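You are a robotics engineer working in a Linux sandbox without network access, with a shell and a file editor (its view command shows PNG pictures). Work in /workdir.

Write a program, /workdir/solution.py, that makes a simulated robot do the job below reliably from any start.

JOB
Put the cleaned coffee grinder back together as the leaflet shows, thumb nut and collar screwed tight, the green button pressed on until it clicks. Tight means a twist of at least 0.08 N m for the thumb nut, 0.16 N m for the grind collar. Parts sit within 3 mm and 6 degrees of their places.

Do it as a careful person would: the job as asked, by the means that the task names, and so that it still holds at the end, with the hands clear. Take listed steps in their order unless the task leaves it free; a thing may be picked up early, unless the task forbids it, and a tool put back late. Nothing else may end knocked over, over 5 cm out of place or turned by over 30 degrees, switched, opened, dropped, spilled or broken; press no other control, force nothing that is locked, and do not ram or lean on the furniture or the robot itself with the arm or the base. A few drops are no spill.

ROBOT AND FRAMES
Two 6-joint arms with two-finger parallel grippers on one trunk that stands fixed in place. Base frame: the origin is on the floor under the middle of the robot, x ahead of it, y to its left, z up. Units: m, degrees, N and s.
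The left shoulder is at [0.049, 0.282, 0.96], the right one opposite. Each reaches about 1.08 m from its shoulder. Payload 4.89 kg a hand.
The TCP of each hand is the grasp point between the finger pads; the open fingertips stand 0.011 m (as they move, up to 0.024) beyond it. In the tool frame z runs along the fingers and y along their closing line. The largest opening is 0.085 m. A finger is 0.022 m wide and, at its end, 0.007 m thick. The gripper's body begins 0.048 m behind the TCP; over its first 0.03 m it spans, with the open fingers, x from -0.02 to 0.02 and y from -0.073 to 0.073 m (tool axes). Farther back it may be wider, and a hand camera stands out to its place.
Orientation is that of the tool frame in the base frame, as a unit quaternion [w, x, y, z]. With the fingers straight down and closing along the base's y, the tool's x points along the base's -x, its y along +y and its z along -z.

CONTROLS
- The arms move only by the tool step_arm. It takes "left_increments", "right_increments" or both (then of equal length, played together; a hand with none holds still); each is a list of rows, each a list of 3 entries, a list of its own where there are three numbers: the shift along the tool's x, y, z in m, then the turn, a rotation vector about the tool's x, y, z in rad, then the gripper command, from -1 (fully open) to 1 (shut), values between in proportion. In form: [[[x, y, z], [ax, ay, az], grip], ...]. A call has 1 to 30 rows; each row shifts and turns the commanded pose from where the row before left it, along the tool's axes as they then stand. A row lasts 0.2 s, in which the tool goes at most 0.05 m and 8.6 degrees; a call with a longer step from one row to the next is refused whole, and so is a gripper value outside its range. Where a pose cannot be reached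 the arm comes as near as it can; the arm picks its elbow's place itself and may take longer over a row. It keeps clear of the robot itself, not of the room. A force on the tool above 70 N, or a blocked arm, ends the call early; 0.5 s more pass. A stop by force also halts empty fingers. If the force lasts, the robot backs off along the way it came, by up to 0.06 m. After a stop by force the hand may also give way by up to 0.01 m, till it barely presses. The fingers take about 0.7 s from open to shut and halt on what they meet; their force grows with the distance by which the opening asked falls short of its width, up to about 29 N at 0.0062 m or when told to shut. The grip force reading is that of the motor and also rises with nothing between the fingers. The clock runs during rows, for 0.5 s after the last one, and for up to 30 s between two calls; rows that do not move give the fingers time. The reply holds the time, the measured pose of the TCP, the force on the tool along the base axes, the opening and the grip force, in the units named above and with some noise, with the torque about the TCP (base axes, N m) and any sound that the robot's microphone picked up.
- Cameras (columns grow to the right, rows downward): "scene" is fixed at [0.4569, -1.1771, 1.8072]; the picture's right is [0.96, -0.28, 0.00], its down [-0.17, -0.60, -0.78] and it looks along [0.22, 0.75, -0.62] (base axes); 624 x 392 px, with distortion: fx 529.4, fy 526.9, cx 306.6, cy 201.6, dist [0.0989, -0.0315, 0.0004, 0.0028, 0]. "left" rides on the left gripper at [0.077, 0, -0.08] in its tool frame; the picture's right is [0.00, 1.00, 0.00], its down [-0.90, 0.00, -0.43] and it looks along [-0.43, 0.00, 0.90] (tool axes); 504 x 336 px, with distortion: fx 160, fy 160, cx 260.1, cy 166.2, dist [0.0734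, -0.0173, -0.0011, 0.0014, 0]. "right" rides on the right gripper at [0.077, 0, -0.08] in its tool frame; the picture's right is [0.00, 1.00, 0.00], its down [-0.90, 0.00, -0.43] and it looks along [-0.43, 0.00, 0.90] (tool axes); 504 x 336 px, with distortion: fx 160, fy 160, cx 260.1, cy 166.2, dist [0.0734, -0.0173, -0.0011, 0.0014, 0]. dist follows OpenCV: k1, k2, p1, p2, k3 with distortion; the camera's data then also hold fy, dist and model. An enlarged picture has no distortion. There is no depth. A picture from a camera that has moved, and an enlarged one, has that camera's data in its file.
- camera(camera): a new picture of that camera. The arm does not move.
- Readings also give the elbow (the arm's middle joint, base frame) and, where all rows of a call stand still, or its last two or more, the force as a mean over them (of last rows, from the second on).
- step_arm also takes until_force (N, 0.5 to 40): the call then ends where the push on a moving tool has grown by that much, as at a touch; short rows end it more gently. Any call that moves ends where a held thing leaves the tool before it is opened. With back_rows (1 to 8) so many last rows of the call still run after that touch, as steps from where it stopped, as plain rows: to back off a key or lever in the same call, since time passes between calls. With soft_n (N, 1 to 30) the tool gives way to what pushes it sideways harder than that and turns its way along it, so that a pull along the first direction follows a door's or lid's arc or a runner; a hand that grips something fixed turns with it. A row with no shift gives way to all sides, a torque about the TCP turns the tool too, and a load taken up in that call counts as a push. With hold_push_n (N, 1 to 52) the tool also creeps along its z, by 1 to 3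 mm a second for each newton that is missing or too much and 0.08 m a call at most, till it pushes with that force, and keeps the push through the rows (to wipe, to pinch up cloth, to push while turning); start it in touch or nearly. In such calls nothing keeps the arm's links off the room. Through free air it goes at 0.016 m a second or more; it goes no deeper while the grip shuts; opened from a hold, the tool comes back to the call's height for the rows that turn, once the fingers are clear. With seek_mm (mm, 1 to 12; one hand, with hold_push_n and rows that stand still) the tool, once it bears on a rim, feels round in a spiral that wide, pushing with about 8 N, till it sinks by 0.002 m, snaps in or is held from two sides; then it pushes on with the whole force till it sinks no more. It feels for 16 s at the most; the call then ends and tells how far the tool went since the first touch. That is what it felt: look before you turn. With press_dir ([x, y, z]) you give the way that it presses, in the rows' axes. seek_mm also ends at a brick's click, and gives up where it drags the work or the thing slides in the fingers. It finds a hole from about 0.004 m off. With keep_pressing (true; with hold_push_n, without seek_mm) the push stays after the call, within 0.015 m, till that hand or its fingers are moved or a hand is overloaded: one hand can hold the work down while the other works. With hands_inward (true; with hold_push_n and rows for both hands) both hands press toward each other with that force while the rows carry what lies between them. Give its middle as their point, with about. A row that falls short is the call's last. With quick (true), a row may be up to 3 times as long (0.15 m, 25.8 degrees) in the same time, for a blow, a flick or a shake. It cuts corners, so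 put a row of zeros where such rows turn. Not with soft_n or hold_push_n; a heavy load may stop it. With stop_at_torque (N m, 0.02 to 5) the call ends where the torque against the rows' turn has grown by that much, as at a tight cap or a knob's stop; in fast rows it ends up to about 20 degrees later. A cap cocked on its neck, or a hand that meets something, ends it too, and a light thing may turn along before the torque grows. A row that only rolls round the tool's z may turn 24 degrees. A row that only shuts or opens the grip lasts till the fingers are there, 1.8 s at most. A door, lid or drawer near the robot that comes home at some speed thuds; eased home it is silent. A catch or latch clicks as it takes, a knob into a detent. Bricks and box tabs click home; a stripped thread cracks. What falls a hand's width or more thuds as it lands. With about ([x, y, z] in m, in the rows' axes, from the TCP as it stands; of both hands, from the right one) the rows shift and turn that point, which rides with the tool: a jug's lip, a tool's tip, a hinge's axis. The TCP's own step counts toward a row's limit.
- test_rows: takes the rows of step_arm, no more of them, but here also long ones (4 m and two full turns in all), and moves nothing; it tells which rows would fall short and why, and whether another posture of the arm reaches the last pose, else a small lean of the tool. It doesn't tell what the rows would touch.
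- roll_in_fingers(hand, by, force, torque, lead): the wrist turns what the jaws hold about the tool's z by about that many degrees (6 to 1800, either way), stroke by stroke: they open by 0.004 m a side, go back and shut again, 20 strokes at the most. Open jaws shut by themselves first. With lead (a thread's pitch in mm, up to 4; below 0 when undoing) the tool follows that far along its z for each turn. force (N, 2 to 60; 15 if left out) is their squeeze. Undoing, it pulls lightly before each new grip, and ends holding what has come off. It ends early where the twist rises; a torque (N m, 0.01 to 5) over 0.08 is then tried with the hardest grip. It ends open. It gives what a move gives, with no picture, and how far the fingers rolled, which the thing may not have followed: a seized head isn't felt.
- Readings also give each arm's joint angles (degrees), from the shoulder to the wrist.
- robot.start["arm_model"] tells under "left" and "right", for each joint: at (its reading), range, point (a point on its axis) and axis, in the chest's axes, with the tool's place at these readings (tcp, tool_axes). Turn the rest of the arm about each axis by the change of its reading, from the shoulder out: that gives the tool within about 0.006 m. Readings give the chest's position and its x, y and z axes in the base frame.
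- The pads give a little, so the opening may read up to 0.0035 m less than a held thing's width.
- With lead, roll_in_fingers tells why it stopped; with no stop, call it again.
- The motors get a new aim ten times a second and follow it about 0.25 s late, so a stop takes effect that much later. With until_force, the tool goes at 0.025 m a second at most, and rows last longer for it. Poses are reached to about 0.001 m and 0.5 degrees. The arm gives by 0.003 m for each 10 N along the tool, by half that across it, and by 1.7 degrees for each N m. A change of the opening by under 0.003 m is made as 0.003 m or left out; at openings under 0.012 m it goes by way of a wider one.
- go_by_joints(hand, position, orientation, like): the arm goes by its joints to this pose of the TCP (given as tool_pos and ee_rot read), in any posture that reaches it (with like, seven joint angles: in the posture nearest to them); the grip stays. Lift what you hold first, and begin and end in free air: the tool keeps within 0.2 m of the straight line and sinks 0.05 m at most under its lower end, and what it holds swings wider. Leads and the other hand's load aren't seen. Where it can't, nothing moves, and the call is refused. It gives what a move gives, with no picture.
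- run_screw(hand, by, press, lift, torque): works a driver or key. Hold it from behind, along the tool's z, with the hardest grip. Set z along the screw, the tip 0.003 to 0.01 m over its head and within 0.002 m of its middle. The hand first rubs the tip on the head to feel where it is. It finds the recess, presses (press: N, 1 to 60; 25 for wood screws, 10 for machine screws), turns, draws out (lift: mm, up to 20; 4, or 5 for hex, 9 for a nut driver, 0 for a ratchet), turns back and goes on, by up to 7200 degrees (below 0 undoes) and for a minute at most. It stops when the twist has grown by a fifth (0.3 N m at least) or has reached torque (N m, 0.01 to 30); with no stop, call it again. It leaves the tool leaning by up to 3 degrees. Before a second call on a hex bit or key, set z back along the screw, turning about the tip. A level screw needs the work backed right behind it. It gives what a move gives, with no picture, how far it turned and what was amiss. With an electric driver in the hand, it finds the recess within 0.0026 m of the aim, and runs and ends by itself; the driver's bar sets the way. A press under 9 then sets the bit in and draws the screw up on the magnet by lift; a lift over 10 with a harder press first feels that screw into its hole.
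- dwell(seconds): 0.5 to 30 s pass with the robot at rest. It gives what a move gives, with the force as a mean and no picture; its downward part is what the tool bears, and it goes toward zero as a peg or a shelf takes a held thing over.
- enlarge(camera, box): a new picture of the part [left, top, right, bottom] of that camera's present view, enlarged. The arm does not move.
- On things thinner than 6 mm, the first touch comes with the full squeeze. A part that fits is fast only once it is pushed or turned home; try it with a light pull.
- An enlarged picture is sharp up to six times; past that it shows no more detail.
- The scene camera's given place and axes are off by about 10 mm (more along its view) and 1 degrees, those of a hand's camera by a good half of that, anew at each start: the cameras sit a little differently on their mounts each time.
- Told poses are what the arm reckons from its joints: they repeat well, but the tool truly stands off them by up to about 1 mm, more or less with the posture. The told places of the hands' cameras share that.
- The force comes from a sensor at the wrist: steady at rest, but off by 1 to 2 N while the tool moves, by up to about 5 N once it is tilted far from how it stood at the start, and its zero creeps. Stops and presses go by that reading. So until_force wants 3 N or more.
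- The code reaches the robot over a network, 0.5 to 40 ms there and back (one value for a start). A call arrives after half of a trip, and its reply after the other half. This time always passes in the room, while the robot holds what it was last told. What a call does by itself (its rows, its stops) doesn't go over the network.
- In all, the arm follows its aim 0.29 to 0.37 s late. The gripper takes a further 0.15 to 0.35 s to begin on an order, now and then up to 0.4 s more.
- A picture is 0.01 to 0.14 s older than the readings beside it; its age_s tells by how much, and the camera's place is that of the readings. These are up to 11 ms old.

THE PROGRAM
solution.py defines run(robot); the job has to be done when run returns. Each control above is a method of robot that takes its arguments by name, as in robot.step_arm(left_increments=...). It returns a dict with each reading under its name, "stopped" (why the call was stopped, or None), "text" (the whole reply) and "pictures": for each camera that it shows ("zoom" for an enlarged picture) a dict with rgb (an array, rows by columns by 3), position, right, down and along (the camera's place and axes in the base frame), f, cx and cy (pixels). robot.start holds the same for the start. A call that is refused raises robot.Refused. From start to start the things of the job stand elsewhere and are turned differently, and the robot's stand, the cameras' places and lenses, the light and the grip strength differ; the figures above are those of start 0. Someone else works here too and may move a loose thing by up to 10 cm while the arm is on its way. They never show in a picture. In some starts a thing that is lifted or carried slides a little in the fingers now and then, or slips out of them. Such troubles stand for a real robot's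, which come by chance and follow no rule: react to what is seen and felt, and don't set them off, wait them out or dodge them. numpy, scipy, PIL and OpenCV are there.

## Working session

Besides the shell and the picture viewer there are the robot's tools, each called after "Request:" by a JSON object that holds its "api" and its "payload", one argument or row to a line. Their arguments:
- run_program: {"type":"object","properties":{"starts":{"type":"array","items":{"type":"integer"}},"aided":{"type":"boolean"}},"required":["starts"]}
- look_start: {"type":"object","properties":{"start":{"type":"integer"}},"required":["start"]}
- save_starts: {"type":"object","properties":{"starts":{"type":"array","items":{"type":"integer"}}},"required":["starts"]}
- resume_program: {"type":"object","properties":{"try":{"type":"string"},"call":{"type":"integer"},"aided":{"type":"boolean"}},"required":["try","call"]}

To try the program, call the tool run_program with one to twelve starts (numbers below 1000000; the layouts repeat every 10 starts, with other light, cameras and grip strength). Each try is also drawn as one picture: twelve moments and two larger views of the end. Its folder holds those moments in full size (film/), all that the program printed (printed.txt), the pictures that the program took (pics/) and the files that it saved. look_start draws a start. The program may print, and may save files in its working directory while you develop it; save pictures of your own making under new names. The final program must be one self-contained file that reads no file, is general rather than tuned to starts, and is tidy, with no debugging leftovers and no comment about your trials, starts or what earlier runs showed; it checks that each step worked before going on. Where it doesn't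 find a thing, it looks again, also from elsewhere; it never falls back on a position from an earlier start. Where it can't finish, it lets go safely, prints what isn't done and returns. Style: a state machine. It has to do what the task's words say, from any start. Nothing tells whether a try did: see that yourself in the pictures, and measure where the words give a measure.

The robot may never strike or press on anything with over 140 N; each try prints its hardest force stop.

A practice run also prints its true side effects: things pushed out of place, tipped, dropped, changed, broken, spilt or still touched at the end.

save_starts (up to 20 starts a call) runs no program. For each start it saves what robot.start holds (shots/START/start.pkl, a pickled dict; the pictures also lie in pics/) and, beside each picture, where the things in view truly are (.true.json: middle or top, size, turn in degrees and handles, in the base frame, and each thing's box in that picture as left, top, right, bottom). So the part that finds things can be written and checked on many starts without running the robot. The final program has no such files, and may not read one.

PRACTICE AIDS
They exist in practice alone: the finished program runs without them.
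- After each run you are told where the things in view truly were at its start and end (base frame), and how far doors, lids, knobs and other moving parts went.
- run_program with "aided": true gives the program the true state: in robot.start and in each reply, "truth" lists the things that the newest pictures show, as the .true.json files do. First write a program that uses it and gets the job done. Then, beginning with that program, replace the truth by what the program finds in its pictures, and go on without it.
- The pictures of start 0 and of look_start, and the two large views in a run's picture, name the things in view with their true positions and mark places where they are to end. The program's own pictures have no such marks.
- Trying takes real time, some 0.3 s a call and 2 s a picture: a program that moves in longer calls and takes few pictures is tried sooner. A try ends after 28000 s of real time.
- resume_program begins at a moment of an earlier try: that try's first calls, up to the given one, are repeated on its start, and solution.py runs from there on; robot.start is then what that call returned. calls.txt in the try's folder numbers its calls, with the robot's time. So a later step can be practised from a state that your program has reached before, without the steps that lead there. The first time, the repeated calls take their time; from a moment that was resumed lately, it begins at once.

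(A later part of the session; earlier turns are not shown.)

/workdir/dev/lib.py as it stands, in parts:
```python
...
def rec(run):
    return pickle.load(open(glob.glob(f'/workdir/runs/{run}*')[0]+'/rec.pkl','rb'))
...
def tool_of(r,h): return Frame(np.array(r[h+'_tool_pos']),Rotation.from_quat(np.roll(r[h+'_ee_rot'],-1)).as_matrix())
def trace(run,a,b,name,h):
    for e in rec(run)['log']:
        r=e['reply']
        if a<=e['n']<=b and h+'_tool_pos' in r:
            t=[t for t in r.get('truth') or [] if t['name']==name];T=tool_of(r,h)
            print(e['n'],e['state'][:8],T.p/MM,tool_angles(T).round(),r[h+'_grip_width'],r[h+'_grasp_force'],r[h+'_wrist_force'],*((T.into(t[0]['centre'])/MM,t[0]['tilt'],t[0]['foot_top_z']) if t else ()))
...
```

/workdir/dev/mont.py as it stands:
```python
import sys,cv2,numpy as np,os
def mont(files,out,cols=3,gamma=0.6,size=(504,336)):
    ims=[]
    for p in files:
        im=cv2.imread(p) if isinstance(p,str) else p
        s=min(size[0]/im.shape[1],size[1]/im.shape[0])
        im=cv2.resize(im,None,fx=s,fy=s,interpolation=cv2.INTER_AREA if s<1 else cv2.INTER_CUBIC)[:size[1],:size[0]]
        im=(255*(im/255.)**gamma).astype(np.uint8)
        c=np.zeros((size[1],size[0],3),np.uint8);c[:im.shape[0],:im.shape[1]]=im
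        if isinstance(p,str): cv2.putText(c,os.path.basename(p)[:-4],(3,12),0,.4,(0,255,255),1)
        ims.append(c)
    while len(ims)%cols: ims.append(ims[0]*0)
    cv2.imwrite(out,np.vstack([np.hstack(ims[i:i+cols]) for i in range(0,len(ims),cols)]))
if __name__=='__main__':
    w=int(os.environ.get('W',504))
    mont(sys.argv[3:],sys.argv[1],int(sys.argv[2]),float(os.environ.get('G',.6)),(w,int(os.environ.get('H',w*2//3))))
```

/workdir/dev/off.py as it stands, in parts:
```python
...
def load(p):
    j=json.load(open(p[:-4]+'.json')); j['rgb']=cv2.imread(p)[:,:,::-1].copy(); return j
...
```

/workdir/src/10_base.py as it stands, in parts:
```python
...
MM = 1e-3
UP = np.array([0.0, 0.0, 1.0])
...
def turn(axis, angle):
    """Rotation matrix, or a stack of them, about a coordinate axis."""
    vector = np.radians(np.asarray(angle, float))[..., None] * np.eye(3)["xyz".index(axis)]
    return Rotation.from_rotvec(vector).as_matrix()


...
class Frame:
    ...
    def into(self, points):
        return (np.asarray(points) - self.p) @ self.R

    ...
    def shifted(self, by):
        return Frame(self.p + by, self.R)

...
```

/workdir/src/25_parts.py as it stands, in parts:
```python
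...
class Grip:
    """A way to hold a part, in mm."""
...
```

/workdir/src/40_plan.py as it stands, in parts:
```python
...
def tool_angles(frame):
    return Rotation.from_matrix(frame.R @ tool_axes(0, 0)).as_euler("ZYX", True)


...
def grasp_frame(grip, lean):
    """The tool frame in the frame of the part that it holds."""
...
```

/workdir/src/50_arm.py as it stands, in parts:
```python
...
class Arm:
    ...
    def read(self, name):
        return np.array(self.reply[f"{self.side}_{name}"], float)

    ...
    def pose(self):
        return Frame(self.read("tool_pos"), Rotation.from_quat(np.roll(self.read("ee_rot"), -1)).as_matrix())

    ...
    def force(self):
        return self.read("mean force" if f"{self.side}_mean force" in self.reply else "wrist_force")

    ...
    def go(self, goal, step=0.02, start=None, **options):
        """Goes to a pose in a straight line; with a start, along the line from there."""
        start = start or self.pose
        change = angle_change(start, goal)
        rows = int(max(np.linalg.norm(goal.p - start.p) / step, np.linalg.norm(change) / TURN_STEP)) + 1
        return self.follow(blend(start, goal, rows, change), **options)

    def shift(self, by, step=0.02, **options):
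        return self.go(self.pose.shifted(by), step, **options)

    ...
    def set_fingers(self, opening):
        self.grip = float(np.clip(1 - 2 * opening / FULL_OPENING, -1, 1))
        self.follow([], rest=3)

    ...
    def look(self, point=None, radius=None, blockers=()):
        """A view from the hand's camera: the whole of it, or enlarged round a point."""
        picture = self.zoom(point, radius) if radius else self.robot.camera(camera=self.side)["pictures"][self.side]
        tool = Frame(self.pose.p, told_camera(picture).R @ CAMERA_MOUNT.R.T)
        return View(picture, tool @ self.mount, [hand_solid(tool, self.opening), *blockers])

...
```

```bash
cd /workdir; cat dev/lib.py dev/rec.py dev/build.sh dev/t_loc.py dev/sub.py dev/resume.py dev/pics.py dev/pp.py dev/stats.py; ls; ls -la /tmp/m.png
```

```text
import glob,sys,os,pickle,time
exec(''.join(open(f).read() for f in sorted(glob.glob('/workdir/src/*.py'))))
sys.path.insert(0,'/workdir/dev')
from mont import mont
np.set_printoptions(precision=2,suppress=True,linewidth=190)
NOM=Frame(np.array([.077,0,-.08]),Rotation.from_matrix(np.array([[0,1,0],[-.9028,0,-.43],[-.43,0,.9028]]).T).as_matrix())
NAMES={'button':'start button','cup':'grounds cup','paddle':'paddle wheel','cone':'cone burr','nut':'thumb nut','ring':'ring burr','gasket':'gasket','collar':'grind collar','hopper':'bean hopper','guard':'finger guard','lid':'hopper lid'}
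def draw(v,P,s=2,g=.6,col=(0,255,0)):
    a=(255*(np.clip(v.image[:,:,::-1],0,255)/255.)**g).astype(np.uint8);a=cv2.resize(a,None,fx=s,fy=s,interpolation=cv2.INTER_CUBIC)
    for u in v.project(P) if len(P) else []: cv2.circle(a,tuple(np.round((np.clip(u,-99,9999)+.5)*s-.5).astype(int).tolist()),1,col,-1)
    return a
def survey(s,tags=('tile',)):
    D,T,S=pickle.load(open(f'/workdir/keep/s{s}.pkl','rb'));M=pickle.load(open('/workdir/keep/mounts.pkl','rb'));V=[]
    for d in D:
        h=d[1]
        if d[0] in tags:
            tool=Frame(np.array(d[3][h+'_tool_pos']),told_camera(d[2]).R@NOM.R.T)
            v=View(d[2],tool@Frame(*M[s,h]),[hand_solid(tool,.085)]);v.hand=h;v.tag=d[0];V.append(v)
    tr={k:Frame(np.r_[T[n]['centre'][:2],.822],turn('z',T[n]['yaw'])) for k,n in NAMES.items()}
    b=T['grinder body'];R=turn('z',b['yaw']-90);tr['body']=Frame(np.r_[b['centre'][:2],.822]-.04*R[:,0],R)
    b=T['leaflet'];tr['leaflet']=Frame(np.r_[b['centre'][:2],.822],turn('z',b['yaw']-90))
    return V,tr,S
def true_room(s):
    V,tr,S=survey(s,());room=Room(tr['body']);f=f'/workdir/keep/room{s}.pkl'
    if not os.path.exists(f):
        V=survey(s,('full',))[0];L=find_leaflet(V,room.grinder);pickle.dump((L.p,L.R),open(f,'wb'))
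    room.leaflet=Frame(*pickle.load(open(f,'rb')));room.wall=Frame(*pickle.load(open(f'/workdir/keep/wall{s}.pkl','rb')))
    room.loose={p:Frame(tr[k].p,tr[k].R@turn('z',90)) for k,p in zip(NAMES,LEAFLET_ORDER)}
    return room,S
exec(open('/workdir/dev/rec.py').read().split("_RESUME = None")[0].split("class _Rec")[0]+"\ndef _load"+open('/workdir/dev/rec.py').read().split("_RESUME = None")[0].split("def _load")[1])
class Obj: pass
def rec(run):
    return pickle.load(open(glob.glob(f'/workdir/runs/{run}*')[0]+'/rec.pkl','rb'))
def fake_job(R,data):
    rb=Obj();rb.start=R['start'];job=Obj();job.robot=rb;job.arms=[Arm(rb,'left'),Arm(rb,'right')];vars(job).update(_load(data,job));return job
def true_frames(T):
    tr={n:Frame(np.r_[t['centre'][:2],t['foot_top_z'][0]],turn('z',t['yaw'])) for n,t in T.items() if 'foot_top_z' in t}
    if 'start button' in tr: tr['green button']=tr['start button']
    b=T['grinder body'];R=turn('z',b['yaw']-90);tr['body']=Frame(np.r_[b['centre'][:2],.822]-.04*R[:,0],R);return tr
def rview(R,n):
    d=[v for v in R['views'] if v['n']==n][0];cam=Frame(*d['cam']);tool=cam@Frame(*d['mount']).inverse()
    v=View(dict(d['pic'],rgb=cv2.imdecode(d['pic']['rgb'],1)),cam,[hand_solid(tool,d['opening'])]);v.tool=tool;v.job=fake_job(R,d['job']);v.d=d
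    v.truth=true_frames(d['truth']) if d['truth'] else None;return v
def overlay(v,edges,frame,s=1,g=.45):
    return draw(v,v.outline(edges,frame)[0],s,g)
def roommap(room,z=(.008,.03,.1),px=.0025,half=.65):
    X=np.arange(1.15,.5,-px);Y=room.grinder.p[1]+np.arange(half,-half,-px);im=np.full((len(X),len(Y),3),255,np.uint8)
    for k,h in enumerate(z):
        P=grid(X,Y,[room.counter+h]);im[(room.clearance(P,room.solids())<0).reshape(len(X),-1)]=200-70*k
    im[(room.inset(P)<0).reshape(len(X),-1)]=(200,200,255);return im
def saved(run,state,key,k=0):
    R=rec(run);S=[s for s in R['saves'] if s[0]==state and (str(key) in s[1] or key==s[4])][k];job=fake_job(R,S[2])
    for arm,a in zip(job.arms,S[3]): vars(arm).update(_load(a,job))
    return job
def tool_of(r,h): return Frame(np.array(r[h+'_tool_pos']),Rotation.from_quat(np.roll(r[h+'_ee_rot'],-1)).as_matrix())
def trace(run,a,b,name,h):
    for e in rec(run)['log']:
        r=e['reply']
        if a<=e['n']<=b and h+'_tool_pos' in r:
            t=[t for t in r.get('truth') or [] if t['name']==name];T=tool_of(r,h)
            print(e['n'],e['state'][:8],T.p/MM,tool_angles(T).round(),r[h+'_grip_width'],r[h+'_grasp_force'],r[h+'_wrist_force'],*((T.into(t[0]['centre'])/MM,t[0]['tilt'],t[0]['foot_top_z']) if t else ()))
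def views_of(pat,state,last=True):
    """yield (run, view) for the last view of each visit of a state"""
    import re
    for d in sorted(glob.glob(f'/workdir/runs/{pat}')):
        R=pickle.load(open(d+'/rec.pkl','rb'));V=R['views']
        for a,b in zip(V,V[1:]+[None]):
            if re.search(state,a['state']) and not (last and b and b['n']==a['n']+1 and b['state']==a['state']):
                v=rview(R,a['n']);v.tag=f"{d.split('start')[-1]}:{a['n']}";yield v
def label(im,t):
    cv2.putText(im,t,(3,18),0,.6,(0,255,255),1);return im
def show(F,W=300): mont(F,'/tmp/m.png',min(len(F),1520//W),1,(W,W*2//3))
def matched(v,edges,frame,g=.4):
    P,N,C=v.outline(edges,frame);U=v.project(P);o,f=v.find_edges(U,N,C,3);a=draw(v,[],1,g)
    for u,ok in zip(U,f&(abs(o)<1.3)): cv2.circle(a,tuple(np.round(u).astype(int).tolist()),1,(0,255,0) if ok else (0,0,255),-1)
    return a


# ================= dev recorder (not in the final program)
import pickle as _pk, base64 as _b64, zlib as _zl, traceback as _tb, dataclasses as _dc, enum as _en, time as _tm
np.set_printoptions(precision=2, suppress=True, linewidth=170)
_NAMES = {'green button': 'start button'}
class _Rec:
    def __init__(s, robot):
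        s._r = robot; s.start = robot.start; s.Refused = robot.Refused; s.n = 0; s.log = []; s.truth = {}; s.state = ''; s.t = 0
        for t in robot.start.get('truth', []): s.truth[t['name']] = t
    def __getattr__(s, name):
        f = getattr(s._r, name)
        def call(**k):
            o = f(**k); s.n += 1; s.t = o.get('time_s', s.t)
            for t in o.get('truth') or []: s.truth[t['name']] = t
            e = {a: b for a, b in o.items() if a != 'pictures'}
            for p in (o.get('pictures') or {}).values(): s.pic = e['pic'] = dict(p, rgb=cv2.imencode('.png', p['rgb'])[1])
            s.log.append(dict(n=s.n, call=name, args=k, reply=e, state=s.state))
            if o['stopped']: print(f'   [{s.n}] stop:', o['stopped'].split(';')[0].replace('the force on the tool changed by as much as was asked','touch').replace('stopped in ','')[:200])
            for l in o['text'].split('\n'):
                if name not in ('enlarge', 'camera') and l and not l.startswith(('left', 'right', 'time_s', 'chest', 'stopped in', 'stops so far')): print(f'   [{s.n}] >>', l[:300])
            return o
        return call
def _dump(o):
    if isinstance(o, Part): return ('#P', o.name)
    if isinstance(o, Arm): return ('#A', o.side)
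    if isinstance(o, _Rec): return ('#R',)
    if isinstance(o, _en.Enum): return ('#E', o.name)
    if type(o).__name__ in globals() and hasattr(o, '__dict__') and not isinstance(o, dict): return ('#O', type(o).__name__, _dump(vars(o)))
    if isinstance(o, dict): return ('#D', type(o), [(_dump(a), _dump(b)) for a, b in o.items()])
    if isinstance(o, (list, set, tuple)): return ('#L', type(o), [_dump(a) for a in o])
    return o
def _load(o, job):
    if isinstance(o, tuple) and o and isinstance(o[0], str) and o[0][:1] == '#':
        if o[0] == '#P': return [p for p in LEAFLET_ORDER if p.name == o[1]][0]
        if o[0] == '#A': return job.arms[o[1] == 'right']
        if o[0] == '#R': return job.robot
        if o[0] == '#E': return State[o[1]]
        if o[0] == '#D': return o[1]({_load(a, job): _load(b, job) for a, b in o[2]})
        if o[0] == '#L': return o[1](_load(a, job) for a in o[2])
        x = object.__new__(globals()[o[1]]); vars(x).update(_load(o[2], job)); return x
    return o
_RESUME = None
_STOP = None
_HOOK = None
def truth_of(job, part):
    t = job.robot.truth.get(_NAMES.get(part.name, part.name)); b = job.robot.truth.get('grinder body')
    if not t or not b: return ''
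    R = turn('z', b['yaw'] - 90); G = Frame(np.r_[b['centre'][:2], .822] - .04 * R[:, 0], R)
    return f"truth xy {G.into(t['centre'])[:2] / MM} z {(np.array(t['foot_top_z']) - .822) / MM} tilt {t['tilt']} yaw {wrap(t['yaw'] - b['yaw']):.0f} body {b['centre'][:2]} {b['yaw']}"
def run(robot):
    global print
    import builtins, functools; logf = open('log.txt', 'w'); print = functools.partial(builtins.print, file=logf, flush=True)
    rec = _Rec(robot); saves = []; views = []
    state = None
    if _RESUME:
        start, state, data, arms, rec.n = _pk.loads(_zl.decompress(_b64.b64decode(_RESUME)))
        rec.start = start
    job = Assembly(rec)
    if _RESUME:
        vars(job).update(_load(data, job))
        for arm, a in zip(job.arms, arms): vars(arm).update(_load(a, job))
    look = Arm.look
    def looking(arm, *a, **k):
        v = look(arm, *a, **k)
        views.append(dict(n=rec.n, pic=rec.pic, state=rec.state, side=arm.side, cam=(v.camera.p, v.camera.R), mount=(arm.mount.p, arm.mount.R), opening=arm.opening,
                          truth=dict(rec.truth), job=_dump({a: b for a, b in vars(job).items() if not callable(b)})))
        return v
    Arm.look = looking
    init = View.__init__
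    def wrapped(name, f):
        def g():
            part = job.part.name if job.part else ''
            rec.state = f'{name}:{part}'
            saves.append((name, part, _dump({a: b for a, b in vars(job).items() if not callable(b)}),
                          [_dump({a: b for a, b in vars(arm).items() if a != 'lens' and b is not rec.start}) for arm in job.arms], rec.n))
            if _STOP and _STOP(name, part): return None
            print(f'[{rec.n}] {name}', end=' ')
            out = f()
            if name in ('check',): print('   ', truth_of(job, job.part))
            return out
        return g
    names = [s.name.lower() for s in State] if 'State' in globals() else 'survey plan approach grasp carry align seat release'.split()
    for name in names:
        if hasattr(job, name): setattr(job, name, wrapped(name, getattr(job, name)))
    try:
        if _HOOK: _HOOK(job)
        elif state: job.run(State[state.upper()] if 'State' in globals() else state)
        else: job.run()
    except Exception as e: _tb.print_exc(file=logf); builtins.print('EXC', rec.state, repr(e))
    finally:
        Arm.look = look
        start = {k: v for k, v in rec.start.items() if k != 'truth'}
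        start['pictures'] = {k: dict(v, rgb=np.zeros_like(v['rgb'])) for k, v in start['pictures'].items()}
        _pk.dump(dict(start=start, saves=saves, log=rec.log, views=views), open('rec.pkl', 'wb'))
        builtins.print('last', rec.state, 'calls', rec.n, 'time', rec.t, 'cpu', round(_tm.process_time()))
#!/bin/sh
# build.sh [extra files...]: solution.py = src/*.py + extras; with no extras the #D lines are stripped (final build)
cd /workdir
if [ $# -eq 0 ]; then cat src/*.py | grep -v '#D$' > solution.py; else cat src/*.py "$@" > solution.py; fi
python3 -m py_compile solution.py && wc -l solution.py
from lib import *
import lib,collections
pat=sys.argv[1];D=collections.defaultdict(list)
for a in sys.argv[2:]: exec(a,vars(lib))
for v in views_of(pat,'align:|check:|set_down'):
    j=v.job;part=j.part;T=v.truth[part.name];t=v.d['truth'][{'green button':'start button'}.get(part.name,part.name)];c=np.array(t['centre']);t0=time.time()
    if 'check' in v.d['state']:
        v.blockers+=j.room.solids(part);f,q=locate_on_seat(v,part,j.room.seat(part));k='seat';d=(f.p-j.room.seat(part).p)/MM
    else:
        v.camera=Frame(*v.d['mount']);v.blockers=[hand_solid(Frame(),v.d['opening'])];f,q=locate_in_fingers(v,j.load);d=(f.p-j.load.frame.p)/MM;f=v.tool@f;k='hand'
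    e=(f.out(UP*part.height/2)-c)/MM;row=[np.hypot(*e[:2]),e[2],f.tilt-t['tilt'],q,time.time()-t0]
    if row[0]>2 or abs(row[1])>2.5 or abs(row[2])>2.5 or q<.55: print('!',k,v.tag,part.name,'err',e.round(1),'moved',d.round(1),'tilt',round(f.tilt),t['tilt'],'q',round(q,2))
    else: D[k,part.name].append(row)
for k,v in sorted(D.items()):
    v=np.array(v);print(f'{k[0]} {k[1]:14s}{len(v):3d} xy {v[:,0].mean():.1f} z {v[:,1].mean():.1f}+-{v[:,1].std():.1f} q {v[:,3].min():.2f} {v[:,3].mean():.2f} t {v[:,4].max():.1f}')
def sub(f,a,b,n=1):
    f='/workdir/src/'+[x for x in __import__('os').listdir('/workdir/src') if x.startswith(str(f))][0]
    s=open(f).read();assert s.count(a)>=1,(f,a);assert n==0 or s.count(a)==1,('many',f,a);open(f,'w').write(s.replace(a,b))
def between(f,a,b,new):
    f='/workdir/src/'+[x for x in __import__('os').listdir('/workdir/src') if x.startswith(str(f))][0]
    s=open(f).read();i=s.index(a);j=s.index(b,i+1) if b else len(s);open(f,'w').write(s[:i]+new+s[j:])
"""resume.py RUN STATE PART [extra.py...] : builds a solution that resumes at the last such state (or STATE = call number)"""
import sys,pickle,zlib,base64,subprocess,glob
run=glob.glob(f'/workdir/runs/{sys.argv[1]}*')[0];R=pickle.load(open(run+'/rec.pkl','rb'))
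S=[s for s in R['saves'] if s[0]==sys.argv[2] and (sys.argv[3] in s[1] or sys.argv[3]==str(s[4]))][0]
blob=base64.b64encode(zlib.compress(pickle.dumps((R['start'],S[0],S[2],S[3],S[4])))).decode()
open('/tmp/res.py','w').write(f'_RESUME="{blob}"\n')
subprocess.run(['/workdir/dev/build.sh','dev/rec.py','/tmp/res.py']+sys.argv[4:])
print('try',run.split('/')[-1],'call',S[4])
import sys,pickle,glob,re,os,cv2
sys.path.insert(0,'/workdir/dev');from mont import mont
run=glob.glob(f'/workdir/runs/{sys.argv[1]}*')[0];R=pickle.load(open(run+'/rec.pkl','rb'));F=[]
for v in R['views']:
    if re.search(sys.argv[2],v['state']+f"#{v['n']}#"):
        im=cv2.imdecode(v['pic']['rgb'],1)[:,:,::-1].copy();cv2.putText(im,f"{v['n']} {v['state']}",(3,18),0,.6,(0,255,255),1);F.append(im)
W=int(os.environ.get('W',336));print(len(F));mont(F[:30],'/tmp/m.png',min(len(F),1520//W),float(os.environ.get('G',.6)),(W,W*2//3))
"""pp.py RUN:N ... -> /tmp/m.png of those views"""
import sys,pickle,glob,os,cv2
sys.path.insert(0,'/workdir/dev');from mont import mont
F=[]
for a in sys.argv[1:]:
    run,ns=a.split(':');R=pickle.load(open(glob.glob(f'/workdir/runs/{run}')[0]+'/rec.pkl','rb'))
    for n in ns.split(','):
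        v=min(R['views'],key=lambda v:abs(v['n']-int(n)));im=cv2.imdecode(v['pic']['rgb'],1)[:,:,::-1].copy();cv2.putText(im,f"{run[-3:]} {v['n']} {v['state']}",(3,18),0,.6,(0,255,255),1);F.append(im)
W=int(os.environ.get('W',336));mont(F,'/tmp/m.png',min(len(F),1520//W),float(os.environ.get('G',.6)),(W,W*2//3))
"""stats.py GLOB : per-part ranges of what the logs print"""
import sys,glob,re,numpy as np,collections
np.set_printoptions(precision=1,suppress=True,linewidth=200)
D=collections.defaultdict(list)
for g in sys.argv[1:]:
  for f in sorted(glob.glob(f'/workdir/runs/{g}/log.txt')):
    part='green'
    for l in open(f):
        m=re.search(r'==== (\w+)',l)
        if m: part=m[1]
        for k in ('sits','in hand',' grinder','seen',' down'):
            m=re.search(k+r' (\[.*)',l)
            if m: D[k,part].append([float(x) for x in re.findall(r'-?\d+\.?\d*(?:e-?\d+)?',m[1])][:3 if k==' down' else 5])
for k in ('sits','in hand',' grinder','seen',' down'):
    print('##',k)
    for (kk,p),v in D.items():
        if kk==k:
            v=np.array(v);v=v[:,3:4] if k=='seen' else v;print(f'{p:8s}{len(v):3d}',*[f'{a:.2g}..{b:.2g}' for a,b in zip(v.min(0),v.max(0))],sep=' | ')
__pycache__
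dev
keep
pics
runs
shots
solution.py
src
start0
-rw-r--r-- 1 agent agent 1635760 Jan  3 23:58 /tmp/m.png
```

View /tmp/m.png

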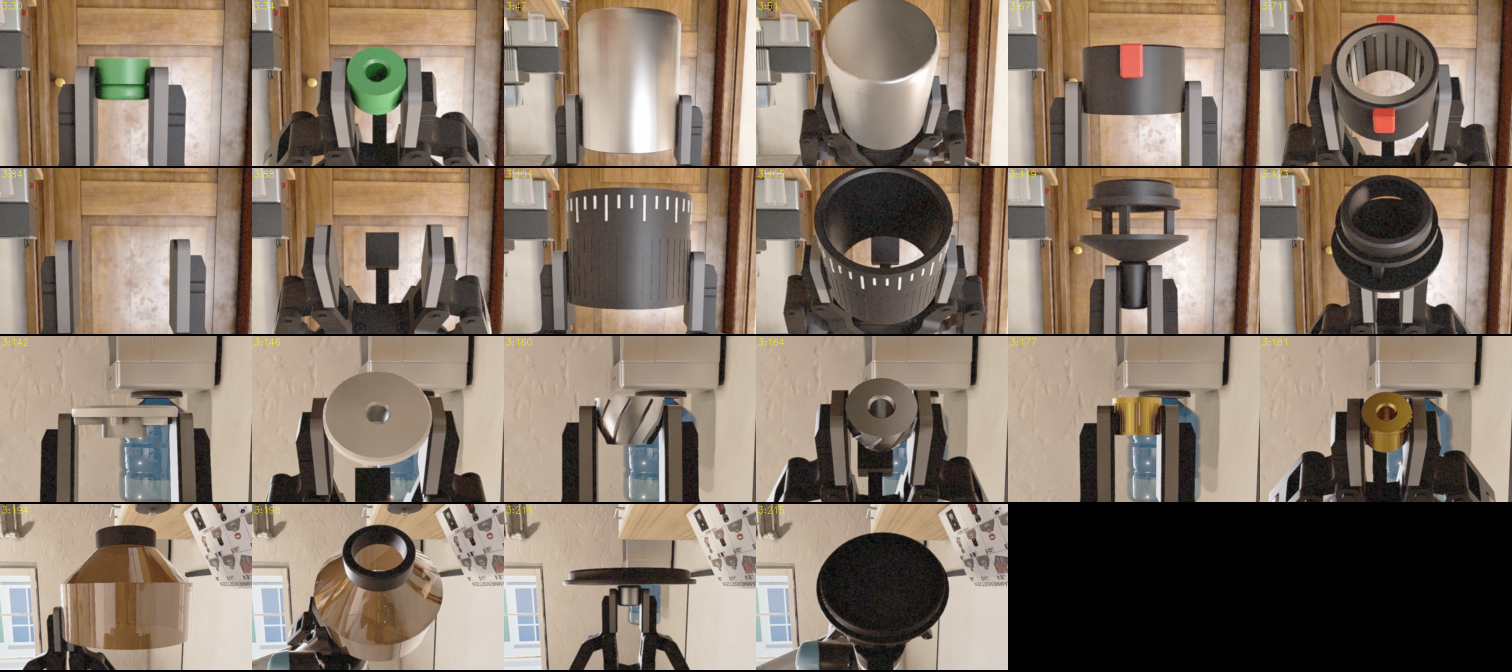

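```bash
cd /workdir/dev; ls ../runs | tail -3; cat ../runs/020*/log.txt | sed -n 1,60p | cut -c1-200; python3 -c "
from lib import *
R=rec('020')
h=[v for v in R['views'] if v['n']==84][0]['side'];print(h)
trace('020',74,90,'gasket','left' if h=='right' else 'right')
"
```

```text
019_start28
019_start29
020_start3
[0] calibrate [6] survey grinder scores [np.float64(0.56), np.float64(0.48), np.float64(0.32), np.float64(0.31)] 0.65 [15. -8.  0.]
grinder [ 775.38 -108.48  822.63] 172.36351027673703
[10] search missing []
[22] approach  seen [0.09 0.98 0.  ] 1.0 0.0
[25] grasp  width 0.0216 [-0.19 -0.01  0.45] [0.71 0.43 0.01]
[39] approach  seen [0.05 0.12 0.  ] 0.75 0.0
[42] grasp  width 0.0556 [-0.03  0.06  0.42] [ 0.78 -0.01 -0.15]
[56] approach  seen [-0.36  0.38  0.  ] 0.99 14.8
[59] approach  seen [0.11 0.04 0.  ] 0.99 -2.9
[62] grasp  width 0.0428 [0.41 0.45 0.53] [-0.19  0.63 -0.38]
[76] approach  seen [0.36 0.88 0.  ] 0.99 0.0
[79] grasp  width 0.0404 [ 0.27 -0.27  2.04] [-0.86  0.29  0.56]
   [91] stop: row 6 (left hand): touch
[93] approach  seen [-0.69  0.81  0.  ] 0.92 0.0
[96] grasp  width 0.0595 [-0.04 -0.21  0.56] [-0.14 -0.43 -0.05]
[110] approach  seen [0.6  0.36 0.  ] 0.7 0.0
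[113] grasp  width 0.014 [-0.05 -0.87  0.87] [-0.39  0.4   0.27]
[133] approach  seen [-0.02 -0.74  0.  ] 0.93 0.0
[136] grasp  width 0.0404 [-0.07 -0.01  1.2 ] [ 0.52 -0.21  0.68]
[152] approach  seen [0.73 0.55 0.  ] 0.94 0.0
[155] grasp  width 0.0268 [0.03 0.78 0.19] [ 0.33 -0.01  0.61]
[169] approach  seen [-0.33 -0.08  0.  ] 0.98 0.0
[172] grasp  width 0.0185 [0.6  0.46 0.16] [0.06 0.12 0.99]
[186] approach  seen [ 0.06 -0.07  0.  ] 0.93 0.0
[189] grasp  width 0.0036 [0.4  0.6  0.25] [ 0.27 -0.22  1.03]
[203] approach  seen [-1.13 -1.51  0.  ] 0.9 0.0
[206] grasp  width 0.0216 [0.23 0.22 0.16] [-0.17  0.48 -0.14]
right
74 show:rin [919.5 196.9 859. ] [102.  10.   0.] 0.0428 37.1 [-0.1, 0.2, 0.0] [-99.93 131.79  14.98] 0 [0.822, 0.833]
75 show:rin [919.6 196.9 859. ] [102.  10.   0.] 0.0588 0.1 [0.0, 0.1, 0.8] [-99.95 131.88  14.97] 0 [0.822, 0.833]
76 show:rin [920.  197.1 895.9] [102.  10.   0.] 0.0588 0.1 [0.2, 0.3, -0.2] [-107.43  131.4    51.14] 0 [0.822, 0.833]
77 approach [919.8 197.1 896.1] [102.  10.   0.] 0.0657 0.1 [0.4, -0.4, -0.2] [-107.43  131.21   51.35] 0 [0.822, 0.833]
78 approach [770.3 262.7 881.2] [-0. -0.  0.] 0.0657 0.0 [0.3, 0.1, 0.2] [-0.37  1.19 54.21] 0 [0.822, 0.833]
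80 grasp:ga [769.6 263.8 846.8] [-0.  0. -0.] 0.0657 0.2 [0.6, 0.0, 0.4] [-1.52  0.2  19.79] 0 [0.822, 0.833]
81 grasp:ga [769.5 263.7 846.9] [-0.  0.  0.] 0.0404 1.6 [0.7, -0.6, 0.8] [-0.61  0.26 18.9 ] 1 [0.822, 0.833]
82 grasp:ga [769.6 263.4 880.7] [-0.  0. -0.] 0.0404 0.0 [0.0, 0.2, 0.0] [ 1.27 -3.4  53.71] 0 [0.822, 0.833]
83 grasp:ga [ 521.    49.7 1098.2] [-90.   0.   0.] 0.0404 0.0 [0.3, -0.1, 0.6] [208.45 245.67 273.83] 0 [0.822, 0.833]
85 show:gas [ 520.4   58.9 1097.2] [-90. -24.  -0.] 0.0404 0.1 [0.9, 0.1, 0.4] [294.04 249.57 161.28] 0 [0.822, 0.833]
87 show:gas [ 519.6   66.3 1089.7] [-90. -54.   0.] 0.0404 0.1 [1.6, 0.2, 1.2] [326.84 247.78  -3.83] 0 [0.822, 0.833]
89 show:gas [ 521.1   50.7 1099. ] [-90.   0.   0.] 0.0404 0.0 [0.0, -0.2, 0.3] [210.69 245.71 272.  ] 0 [0.822, 0.833]
90 show:gas [768.2 264.8 880.7] [-0.  0. -0.] 0.0404 0.1 [-0.1, 0.3, 0.1] [-0.24 -4.8  53.7 ] 0 [0.822, 0.833]
```

```bash
cd /workdir/dev; cat > /tmp/a.py <<'E'
from lib import *
for d in sorted(glob.glob('/workdir/runs/01[6-9]*')+glob.glob('/workdir/runs/020*')):
    R=pickle.load(open(d+'/rec.pkl','rb'))
    E=[e for e in R['log'] if e['state'] in('grasp:gasket','carry:gasket') and e['call']=='step_arm']
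    if not E: continue
    print(d.split('/')[-1])
    for e in E[:4]:
        h='left' if 'left_increments' in e['args'] else 'right';r=e['reply'];T=tool_of(r,h)
        t=[t for t in r.get('truth') or [] if t['name']=='gasket']
        print('  ',e['n'],round(T.p[2]/MM,1),tool_angles(T).round(),r[h+'_grip_width'],r[h+'_grasp_force'],r[h+'_wrist_force'],*((T.into(t[0]['centre'])/MM,t[0]['tilt'],t[0]['foot_top_z'],t[0]['size']) if t else ()),r['stopped'])
E
PYTHONPATH=. python3 /tmp/a.py
```

```text
Traceback (most recent call last):
  File "/tmp/a.py", line 1, in <module>
    from lib import *
  File "/workdir/dev/lib.py", line 2, in <module>
    exec(''.join(open(f).read() for f in sorted(glob.glob('/workdir/src/*.py'))))
    ~~~~^^^^^^^^^^^^^^^^^^^^^^^^^^^^^^^^^^^^^^^^^^^^^^^^^^^^^^^^^^^^^^^^^^^^^^^^^
  File "<string>", line 12, in <module>
ModuleNotFoundError: No module named 'cv2'
```

```bash
cd /workdir/dev; echo $PYTHONPATH; cat > /workdir/dev/py <<'E'
#!/bin/sh
# run stdin as python with lib imported
cd /workdir/dev; (echo "from lib import *"; cat) > /workdir/dev/_tmp$$.py; python3 _tmp$$.py "$@"; rm _tmp$$.py
E
chmod +x py; ./py < /tmp/a.py
```

```text
016_start19
   269 845.6 [-52.  -0.  -0.] 0.062 0.0 [-0.2, 0.0, 0.1] [-0.28 -0.07 18.6 ] 0 [0.822, 0.833] [0.05, 0.05, 0.011] None
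   270 845.9 [-52.  -0.  -0.] 0.0464 1.4 [-0.2, 0.1, 1.4] [ 0.47  0.76 18.9 ] 0 [0.822, 0.833] [0.05, 0.05, 0.011] None
   271 880.0 [-52.   0.   0.] 0.0464 0.7 [-0.2, 0.1, -0.5] [ 0.45  0.73 24.  ] 0 [0.85, 0.861] [0.05, 0.05, 0.011] None
   272 1049.8 [-55.   0.  -0.] 0.046 0.8 [-0.2, 0.1, -0.7] [ 0.34  0.07 23.8 ] 0 [1.02, 1.031] [0.05, 0.05, 0.011] None
019_start23
   211 848.4 [105.  20.  -0.] 0.0564 0.0 [0.4, 0.2, 1.0] [-5.27  0.12 20.85] 0 [0.822, 0.833] [0.05, 0.05, 0.011] None
   212 848.7 [105.  20.  -0.] 0.0388 3.0 [0.5, -0.1, 2.9] [-4.97  0.23 20.22] 0 [0.822, 0.833] [0.05, 0.05, 0.011] None
   213 882.7 [105.  20.  -0.] 0.0388 2.5 [0.1, -0.4, -0.4] [-4.69  0.31 20.32] 0 [0.856, 0.867] [0.05, 0.05, 0.011] None
   214 1104.3 [105.  20.  -0.] 0.0388 3.0 [0.4, 0.4, -0.3] [-5.34 -0.16 20.72] 0 [1.078, 1.089] [0.05, 0.05, 0.011] None
019_start24
   235 845.2 [-0. -0. -0.] 0.056 0.0 [-0.1, 0.0, 0.3] [ 0.6  -1.03 18.2 ] 0 [0.822, 0.833] [0.05, 0.05, 0.011] None
   236 845.3 [-0. -0. -0.] 0.0403 1.9 [0.0, 0.2, 0.6] [ 0.6  -1.03 17.3 ] 0 [0.822, 0.833] [0.05, 0.05, 0.011] None
   237 879.5 [-0. -0. -0.] 0.0403 1.8 [-0.1, 0.0, -0.1] [ 0.3  -0.83 17.5 ] 0 [0.856, 0.867] [0.05, 0.05, 0.011] None
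   238 1049.7 [ 0. -0. -0.] 0.0403 1.4 [-0.5, 0.9, 0.4] [ 0.71 -0.8  17.7 ] 0 [1.026, 1.038] [0.05, 0.05, 0.011] None
019_start27
   261 846.6 [142.  40.  -0.] 0.0567 0.0 [1.5, 0.3, 0.1] [-5.48  0.48 20.98] 0 [0.822, 0.833] [0.05, 0.05, 0.011] None
   262 847.4 [142.  40.  -0.] 0.0393 2.3 [1.3, 0.6, -0.6] [-4.87 -0.09 21.25] 0 [0.822, 0.833] [0.05, 0.05, 0.011] None
   263 881.7 [142.  40.  -0.] 0.0393 2.5 [1.3, 0.1, -0.9] [-4.9  -0.13 21.62] 0 [0.857, 0.868] [0.05, 0.05, 0.011] None
   264 1053.2 [129.  40.   0.] 0.0393 2.3 [1.7, 0.4, -0.6] [-5.4   0.08 21.9 ] 0 [1.028, 1.039] [0.05, 0.05, 0.011] None
020_start3
   80 846.8 [-0.  0. -0.] 0.0657 0.2 [0.6, 0.0, 0.4] [-1.52  0.2  19.79] 0 [0.822, 0.833] [0.05, 0.05, 0.011] None
   81 846.9 [-0.  0.  0.] 0.0404 1.6 [0.7, -0.6, 0.8] [-0.61  0.26 18.9 ] 1 [0.822, 0.833] [0.05, 0.05, 0.011] None
   82 880.7 [-0.  0. -0.] 0.0404 0.0 [0.0, 0.2, 0.0] [ 1.27 -3.4  53.71] 0 [0.822, 0.833] [0.05, 0.05, 0.011] None
   83 1098.2 [-90.   0.   0.] 0.0404 0.0 [0.3, -0.1, 0.6] [208.45 245.67 273.83] 0 [0.822, 0.833] [0.05, 0.05, 0.011] None
```

```bash
cd /workdir; cat > /tmp/g.py <<'E'
def _HOOK(job):
    arm, part = job.arm, job.part
    def st(tag):
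        t = job.robot.truth['gasket']
        print('   ', tag, arm.opening, arm.read('grasp_force'), arm.pose.into(t['centre']) / MM, t['tilt'], round((t['foot_top_z'][0] - .822) / MM), arm.force)
    def where():
        t = job.robot.truth['gasket']; return Frame(np.r_[t['centre'][:2], job.room.counter], job.room.loose[part].R)
    arm.look()
    for w, h, off in ((40, 1.5, 0), (40, 1.5, 0), (40, 1.5, 0), (40, 2.5, 0), (40, 0.5, 0), (36, 1.5, 0), (36, 2.5, 0), (36, 0.5, 0), (33, 1.5, 0), (0, 1.5, 18.1), (8, 1.5, 18.1)):
        print('trial', w, h, off)
        grip = Grip(13.4 if off else w, h, off)
        goal = where() @ Frame(R=turn('z', tool_angles(arm.pose)[0] - where().yaw)) @ grasp_frame(grip, 0)
        arm.set_fingers(.022 if off else .066)
        arm.go(goal.shifted(.03 * UP)); arm.go(goal, .005, rest=1, until_force=6)
        arm.set_fingers(w * MM); st('shut')
        arm.shift(.034 * UP, .008); st('lift')
        arm.shift(.1 * UP, .04); arm.shift(-.1 * UP, .04); st('back')
        arm.go(goal.shifted(2.5 * MM * UP), .004, until_force=4)
        arm.set_fingers(.022 if off else .059); st('open')
        arm.shift(.03 * UP, .01)
E
python3 dev/resume.py 020 grasp gasket /tmp/g.py
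```

```text
1754 solution.py
try 020_start3 call 79
```

Request:
{"api": "resume_program", "payload": {
  "try": "020_start3",
  "call": 79,
  "aided": true
}}

```text
start 3: the program ran to its end; ended at 321 s after 111 calls; force stops 0; side effects: grinder seal is still touched; picture: runs/021_start3/film.png
truly, at the start (base frame, m): grinder body middle [0.736, -0.103, 0.917], turned -98.0 degrees; paddle wheel middle [0.943, -0.124, 0.828], turned -55.0 degrees; cone burr middle [0.801, 0.029, 0.831], turned -63.0 degrees; ring burr middle [0.92, 0.197, 0.835], turned 102.0 degrees; gasket middle [0.771, 0.264, 0.827], turned -87.0 degrees; bean hopper middle [0.674, -0.278, 0.864], turned -85.0 degrees; finger guard middle [0.936, 0.083, 0.849], turned 27.0 degrees; hopper lid middle [0.62, -0.617, 0.836], turned 76.0 degrees; grounds cup middle [0.905, 0.333, 0.857], turned -126.0 degrees; thumb nut middle [0.626, -0.383, 0.829], turned 29.0 degrees; grind collar middle [0.652, 0.098, 0.847], turned -73.0 degrees; start button middle [0.728, 0.167, 0.829], turned 28.0 degrees
truly, at the end (base frame, m): grinder body middle [0.736, -0.103, 0.917], turned -98.0 degrees; paddle wheel middle [0.943, -0.124, 0.828], turned -55.0 degrees; cone burr middle [0.801, 0.029, 0.831], turned -63.0 degrees; ring burr middle [0.92, 0.197, 0.835], turned 102.0 degrees; gasket middle [0.773, 0.26, 0.86], turned -79.0 degrees; bean hopper middle [0.674, -0.278, 0.864], turned -85.0 degrees; finger guard middle [0.936, 0.083, 0.849], turned 27.0 degrees; hopper lid middle [0.62, -0.617, 0.836], turned 76.0 degrees; grounds cup middle [0.906, 0.333, 0.857], turned -126.0 degrees; thumb nut middle [0.626, -0.383, 0.829], turned 29.0 degrees; grind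 collar middle [0.652, 0.098, 0.847], turned -73.0 degrees; start button middle [0.728, 0.167, 0.829], turned 28.0 degrees; top workshop drawer middle [0.772, 0.343, 0.693], slid to 0.0 (shut 0.0, open 0.306); top plan drawer middle [0.723, -0.074, 0.693], slid to 0.0 (shut 0.0, open 0.306)
truly, parts that move: top workshop drawer slides from 0 (shut) to 306 (open) mm: 0 at the start, 0 to 0 on the way, 0 at the end; top plan drawer slides from 0 (shut) to 306 (open) mm: 0 at the start, 0 to 0 on the way, 0 at the end; third workshop drawer slides from 0 (shut) to 306 (open) mm: 0 at the start, 0 to 0 on the way, 0 at the end; third plan drawer slides from 0 (shut) to 306 (open) mm: 0 at the start, 0 to 0 on the way, 0 at the end
last  calls 190 time 321.0 cpu 1
```

```bash
cd /workdir; cat runs/021*/log.txt
```

```text
trial 40 1.5 0
    shut 0.0404 1.9 [ 0.61 -0.24 19.2 ] 0 0 [-0.27  0.19  1.74]
    lift 0.0404 1.7 [ 1.21 -0.24 18.39] 0 33 [ 0.4 -0.2 -0.3]
    back 0.0404 1.1 [ 1.41 -0.04 18.99] 0 34 [0.1 0.2 0.8]
    open 0.0592 0.1 [ 1.3   1.03 21.39] 0 0 [ 0.06 -0.21  0.51]
trial 40 1.5 0
   [94] stop: row 3 (left hand): the held thing left the tool
    shut 0.0393 2.7 [-0.6  -0.03 18.  ] 1 0 [-0.32 -0.23  1.85]
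    lift 0.0393 1.7 [-0.9  -0.12 18.7 ] 0 34 [ 0.   0.4 -0.3]
    back 0.0393 2.2 [-0.5   0.88 18.9 ] 0 34 [-0.2 -0.5  0.4]
    open 0.0588 0.0 [-0.7  -0.41 21.7 ] 0 0 [0.41 0.21 0.37]
trial 40 1.5 0
    shut 0.0404 1.7 [-0.24 -0.08 19.2 ] 0 0 [ 0.05 -0.49  2.3 ]
    lift 0.0404 2.5 [ 0.26 -0.12 19.4 ] 0 33 [-0.2 -0.3  0. ]
    back 0.0404 2.1 [ 0.06 -0.12 20.1 ] 0 34 [ 0.2 -0.2  0.9]
    open 0.0595 0.0 [-0.31  0.42 21.3 ] 0 0 [-0.05 -0.29  0.86]
trial 40 2.5 0
    shut 0.0408 1.4 [-0.22 -0.14 19.9 ] 0 0 [-0.13 -0.65  1.19]
    lift 0.0408 1.4 [-0.62  0.92 19.81] 0 33 [ 0.1 -0.1  0.1]
    back 0.0408 1.3 [-0.41  0.52 20.7 ] 0 34 [-0.3 -0.4  0.3]
    open 0.0588 0.0 [-0.09  0.19 22.4 ] 0 0 [ 0.05 -0.06  0.94]
trial 40 0.5 0
    shut 0.0404 1.1 [-0.37  0.17 17.  ] 0 0 [ 0.27 -0.39  1.09]
    lift 0.0404 1.9 [-0.47  0.37 17.4 ] 0 34 [ 0.2 -0.9  0.2]
    back 0.0404 1.5 [-0.77  0.17 17.1 ] 0 34 [ 0.3 -0.6  0.8]
    open 0.0592 0.1 [-0.06  0.02 20.7 ] 0 0 [-0.01 -0.39  0.45]
trial 36 1.5 0
   [134] stop: row 3 (left hand): the held thing left the tool
    shut 0.0368 0.0 [ 0.67  3.05 28.25] 0 0 [-0.81 -0.59  6.01]
    lift 0.0364 0.0 [ 0.67  4.66 61.94] 0 0 [-0.2 -0.8  0.5]
    back 0.0364 0.1 [ 0.85  4.75 61.24] 0 0 [0.4 0.1 0.7]
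   [138] stop: row 10 (left hand): touch
    open 0.0595 0.0 [-0.08  3.36 28.59] 0 0 [ 0.48 -0.23  0.51]
trial 36 2.5 0
    shut 0.0348 3.8 [-0.06  0.24 21.5 ] 0 0 [ 0.12 -0.16  1.99]
    lift 0.0348 3.5 [-0.5   0.24 20.6 ] 0 33 [ 0.   0.1 -0.7]
    back 0.0348 3.8 [-0.5  -0.25 21.4 ] 0 33 [ 0.  -0.6  0.6]
    open 0.0588 0.0 [-0.6   0.26 23.4 ] 0 0 [-0.03 -0.29  0.66]
trial 36 0.5 0
    shut 0.036 2.7 [-0.5   0.74 17.5 ] 0 0 [ 0.   -0.41  0.69]
    lift 0.036 2.9 [ 0.34  0.53 17.9 ] 0 34 [-0.3  0.   0. ]
    back 0.036 2.7 [ 0.34  0.53 17.6 ] 0 34 [ 0.4 -0.7  0.3]
    open 0.0588 0.0 [ 0.32  0.27 21.1 ] 0 0 [ 0.27 -0.22  0.56]
trial 33 1.5 0
    shut 0.0345 4.4 [-0.36  0.54 20.4 ] 0 0 [-0.05  0.3   2.68]
    lift 0.0341 3.4 [-0.46  0.34 21.4 ] 0 33 [ 0.7 -0.7 -0.4]
    back 0.0341 3.6 [-0.06  0.24 21.3 ] 0 33 [-0.4  0.1  1. ]
    open 0.0588 0.1 [-0.06 -0.05 22.4 ] 0 0 [-0.05 -0.29  0.67]
trial 0 1.5 18.1
    shut 0.0123 37.8 [ -0.67 -17.66  20.54] 1 0 [ 0.25 -0.3   0.81]
    lift 0.0123 38.4 [  0.17 -17.46  20.23] 1 34 [-0.1  0.3  0. ]
    back 0.0123 37.2 [  0.08 -17.6   20.7 ] 1 34 [-0.1 -0.1  0.7]
    open 0.0224 0.1 [ -0.67 -23.67  20.14] 2 2 [ 0.39 -0.39  0.82]
trial 8 1.5 18.1
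    shut 0.0123 23.1 [  0.42 -18.31  19.9 ] 2 0 [-0.04 -0.4   1.1 ]
    lift 0.0123 22.6 [ -0.31 -17.8   19.9 ] 2 34 [ 0.5 -0.9  0.2]
    back 0.0123 22.8 [ -0.5  -18.41  19.59] 2 34 [ 0.2 -0.2  0.6]
    open 0.0216 0.0 [  0.29 -23.11  19.6 ] 2 2 [-0.04 -0.33  0.85]
```

```bash
cd /workdir; cat > /tmp/g.py <<'E'
def _HOOK(job):
    arm, part = job.arm, job.part
    def st():
        t = job.robot.truth['gasket']
        return f"{arm.opening/MM:.1f} {arm.read('grasp_force')} z{arm.pose.into(t['centre'])[2] / MM:.0f} F{arm.force[2]:.1f} |"
    def where():
        t = job.robot.truth['gasket']; return Frame(np.r_[t['centre'][:2], job.room.counter], job.room.loose[part].R)
    arm.look()
    for k in range(42):
        w, h, slow = ((41, .3, 0), (41, .3, 1), (38, .3, 1))[k % 3]
        grip = Grip(w, h)
        goal = where() @ Frame(R=turn('z', - where().yaw)) @ grasp_frame(grip, (0, 20)[k // 3 % 2])
        arm.set_fingers(.066)
        arm.go(goal.shifted(.02 * UP)); arm.go(goal, .005, rest=1, until_force=6)
        if slow:
            arm.set_fingers(.053)
            rows = [[[0.] * 3, [0.] * 3, float(1 - 2 * o / 85)] for o in np.linspace(53, w, int((53 - w) / 3.5) + 1)[1:]]
            arm.grip = rows[-1][2]
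            arm.reply = job.robot.step_arm(**{arm.side + '_increments': rows + rows[-1:] * 2})
        else:
            arm.set_fingers(w * MM)
        a = st()
        arm.shift(.034 * UP, .008); b = st()
        arm.go(goal.shifted(2.5 * MM * UP), .004, until_force=4)
        print(w, slow, k // 3 % 2, a, b, st())
        arm.set_fingers(.059)
E
python3 dev/resume.py 020 grasp gasket /tmp/g.py
```

```text
1760 solution.py
try 020_start3 call 79
```

Request:
{"api": "resume_program", "payload": {
  "try": "020_start3",
  "call": 79,
  "aided": true
}}

```text
start 3: the program ran to its end; ended at 694 s after 323 calls; force stops 0; side effects: none; picture: runs/022_start3/film.png
truly, at the start (base frame, m): grinder body middle [0.736, -0.103, 0.917], turned -98.0 degrees; paddle wheel middle [0.943, -0.124, 0.828], turned -55.0 degrees; cone burr middle [0.801, 0.029, 0.831], turned -63.0 degrees; ring burr middle [0.92, 0.197, 0.835], turned 102.0 degrees; gasket middle [0.771, 0.264, 0.827], turned -87.0 degrees; bean hopper middle [0.674, -0.278, 0.864], turned -85.0 degrees; finger guard middle [0.936, 0.083, 0.849], turned 27.0 degrees; hopper lid middle [0.62, -0.617, 0.836], turned 76.0 degrees; grounds cup middle [0.905, 0.333, 0.857], turned -126.0 degrees; thumb nut middle [0.626, -0.383, 0.829], turned 29.0 degrees; grind collar middle [0.652, 0.098, 0.847], turned -73.0 degrees; start button middle [0.728, 0.167, 0.829], turned 28.0 degrees
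truly, at the end (base frame, m): grinder body middle [0.736, -0.103, 0.917], turned -98.0 degrees; paddle wheel middle [0.943, -0.124, 0.828], turned -55.0 degrees; cone burr middle [0.801, 0.029, 0.831], turned -63.0 degrees; ring burr middle [0.92, 0.197, 0.835], turned 102.0 degrees; gasket middle [0.762, 0.285, 0.827], turned -101.0 degrees; bean hopper middle [0.674, -0.278, 0.864], turned -85.0 degrees; finger guard middle [0.936, 0.083, 0.849], turned 27.0 degrees; hopper lid middle [0.62, -0.617, 0.836], turned 76.0 degrees; grounds cup middle [0.906, 0.333, 0.857], turned -126.0 degrees; thumb nut middle [0.626, -0.383, 0.829], turned 29.0 degrees; grind collar middle [0.652, 0.098, 0.847], turned -73.0 degrees; start button middle [0.728, 0.167, 0.829], turned 28.0 degrees; top workshop drawer middle [0.772, 0.343, 0.693], slid to 0.0 (shut 0.0, open 0.306); top plan drawer middle [0.723, -0.074, 0.693], slid to 0.0 (shut 0.0, open 0.306)
truly, parts that move: top workshop drawer slides from 0 (shut) to 306 (open) mm: 0 at the start, 0 to 0 on the way, 0 at the end; top plan drawer slides from 0 (shut) to 306 (open) mm: 0 at the start, 0 to 0 on the way, 0 at the end
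last  calls 402 time 693.9 cpu 1
```

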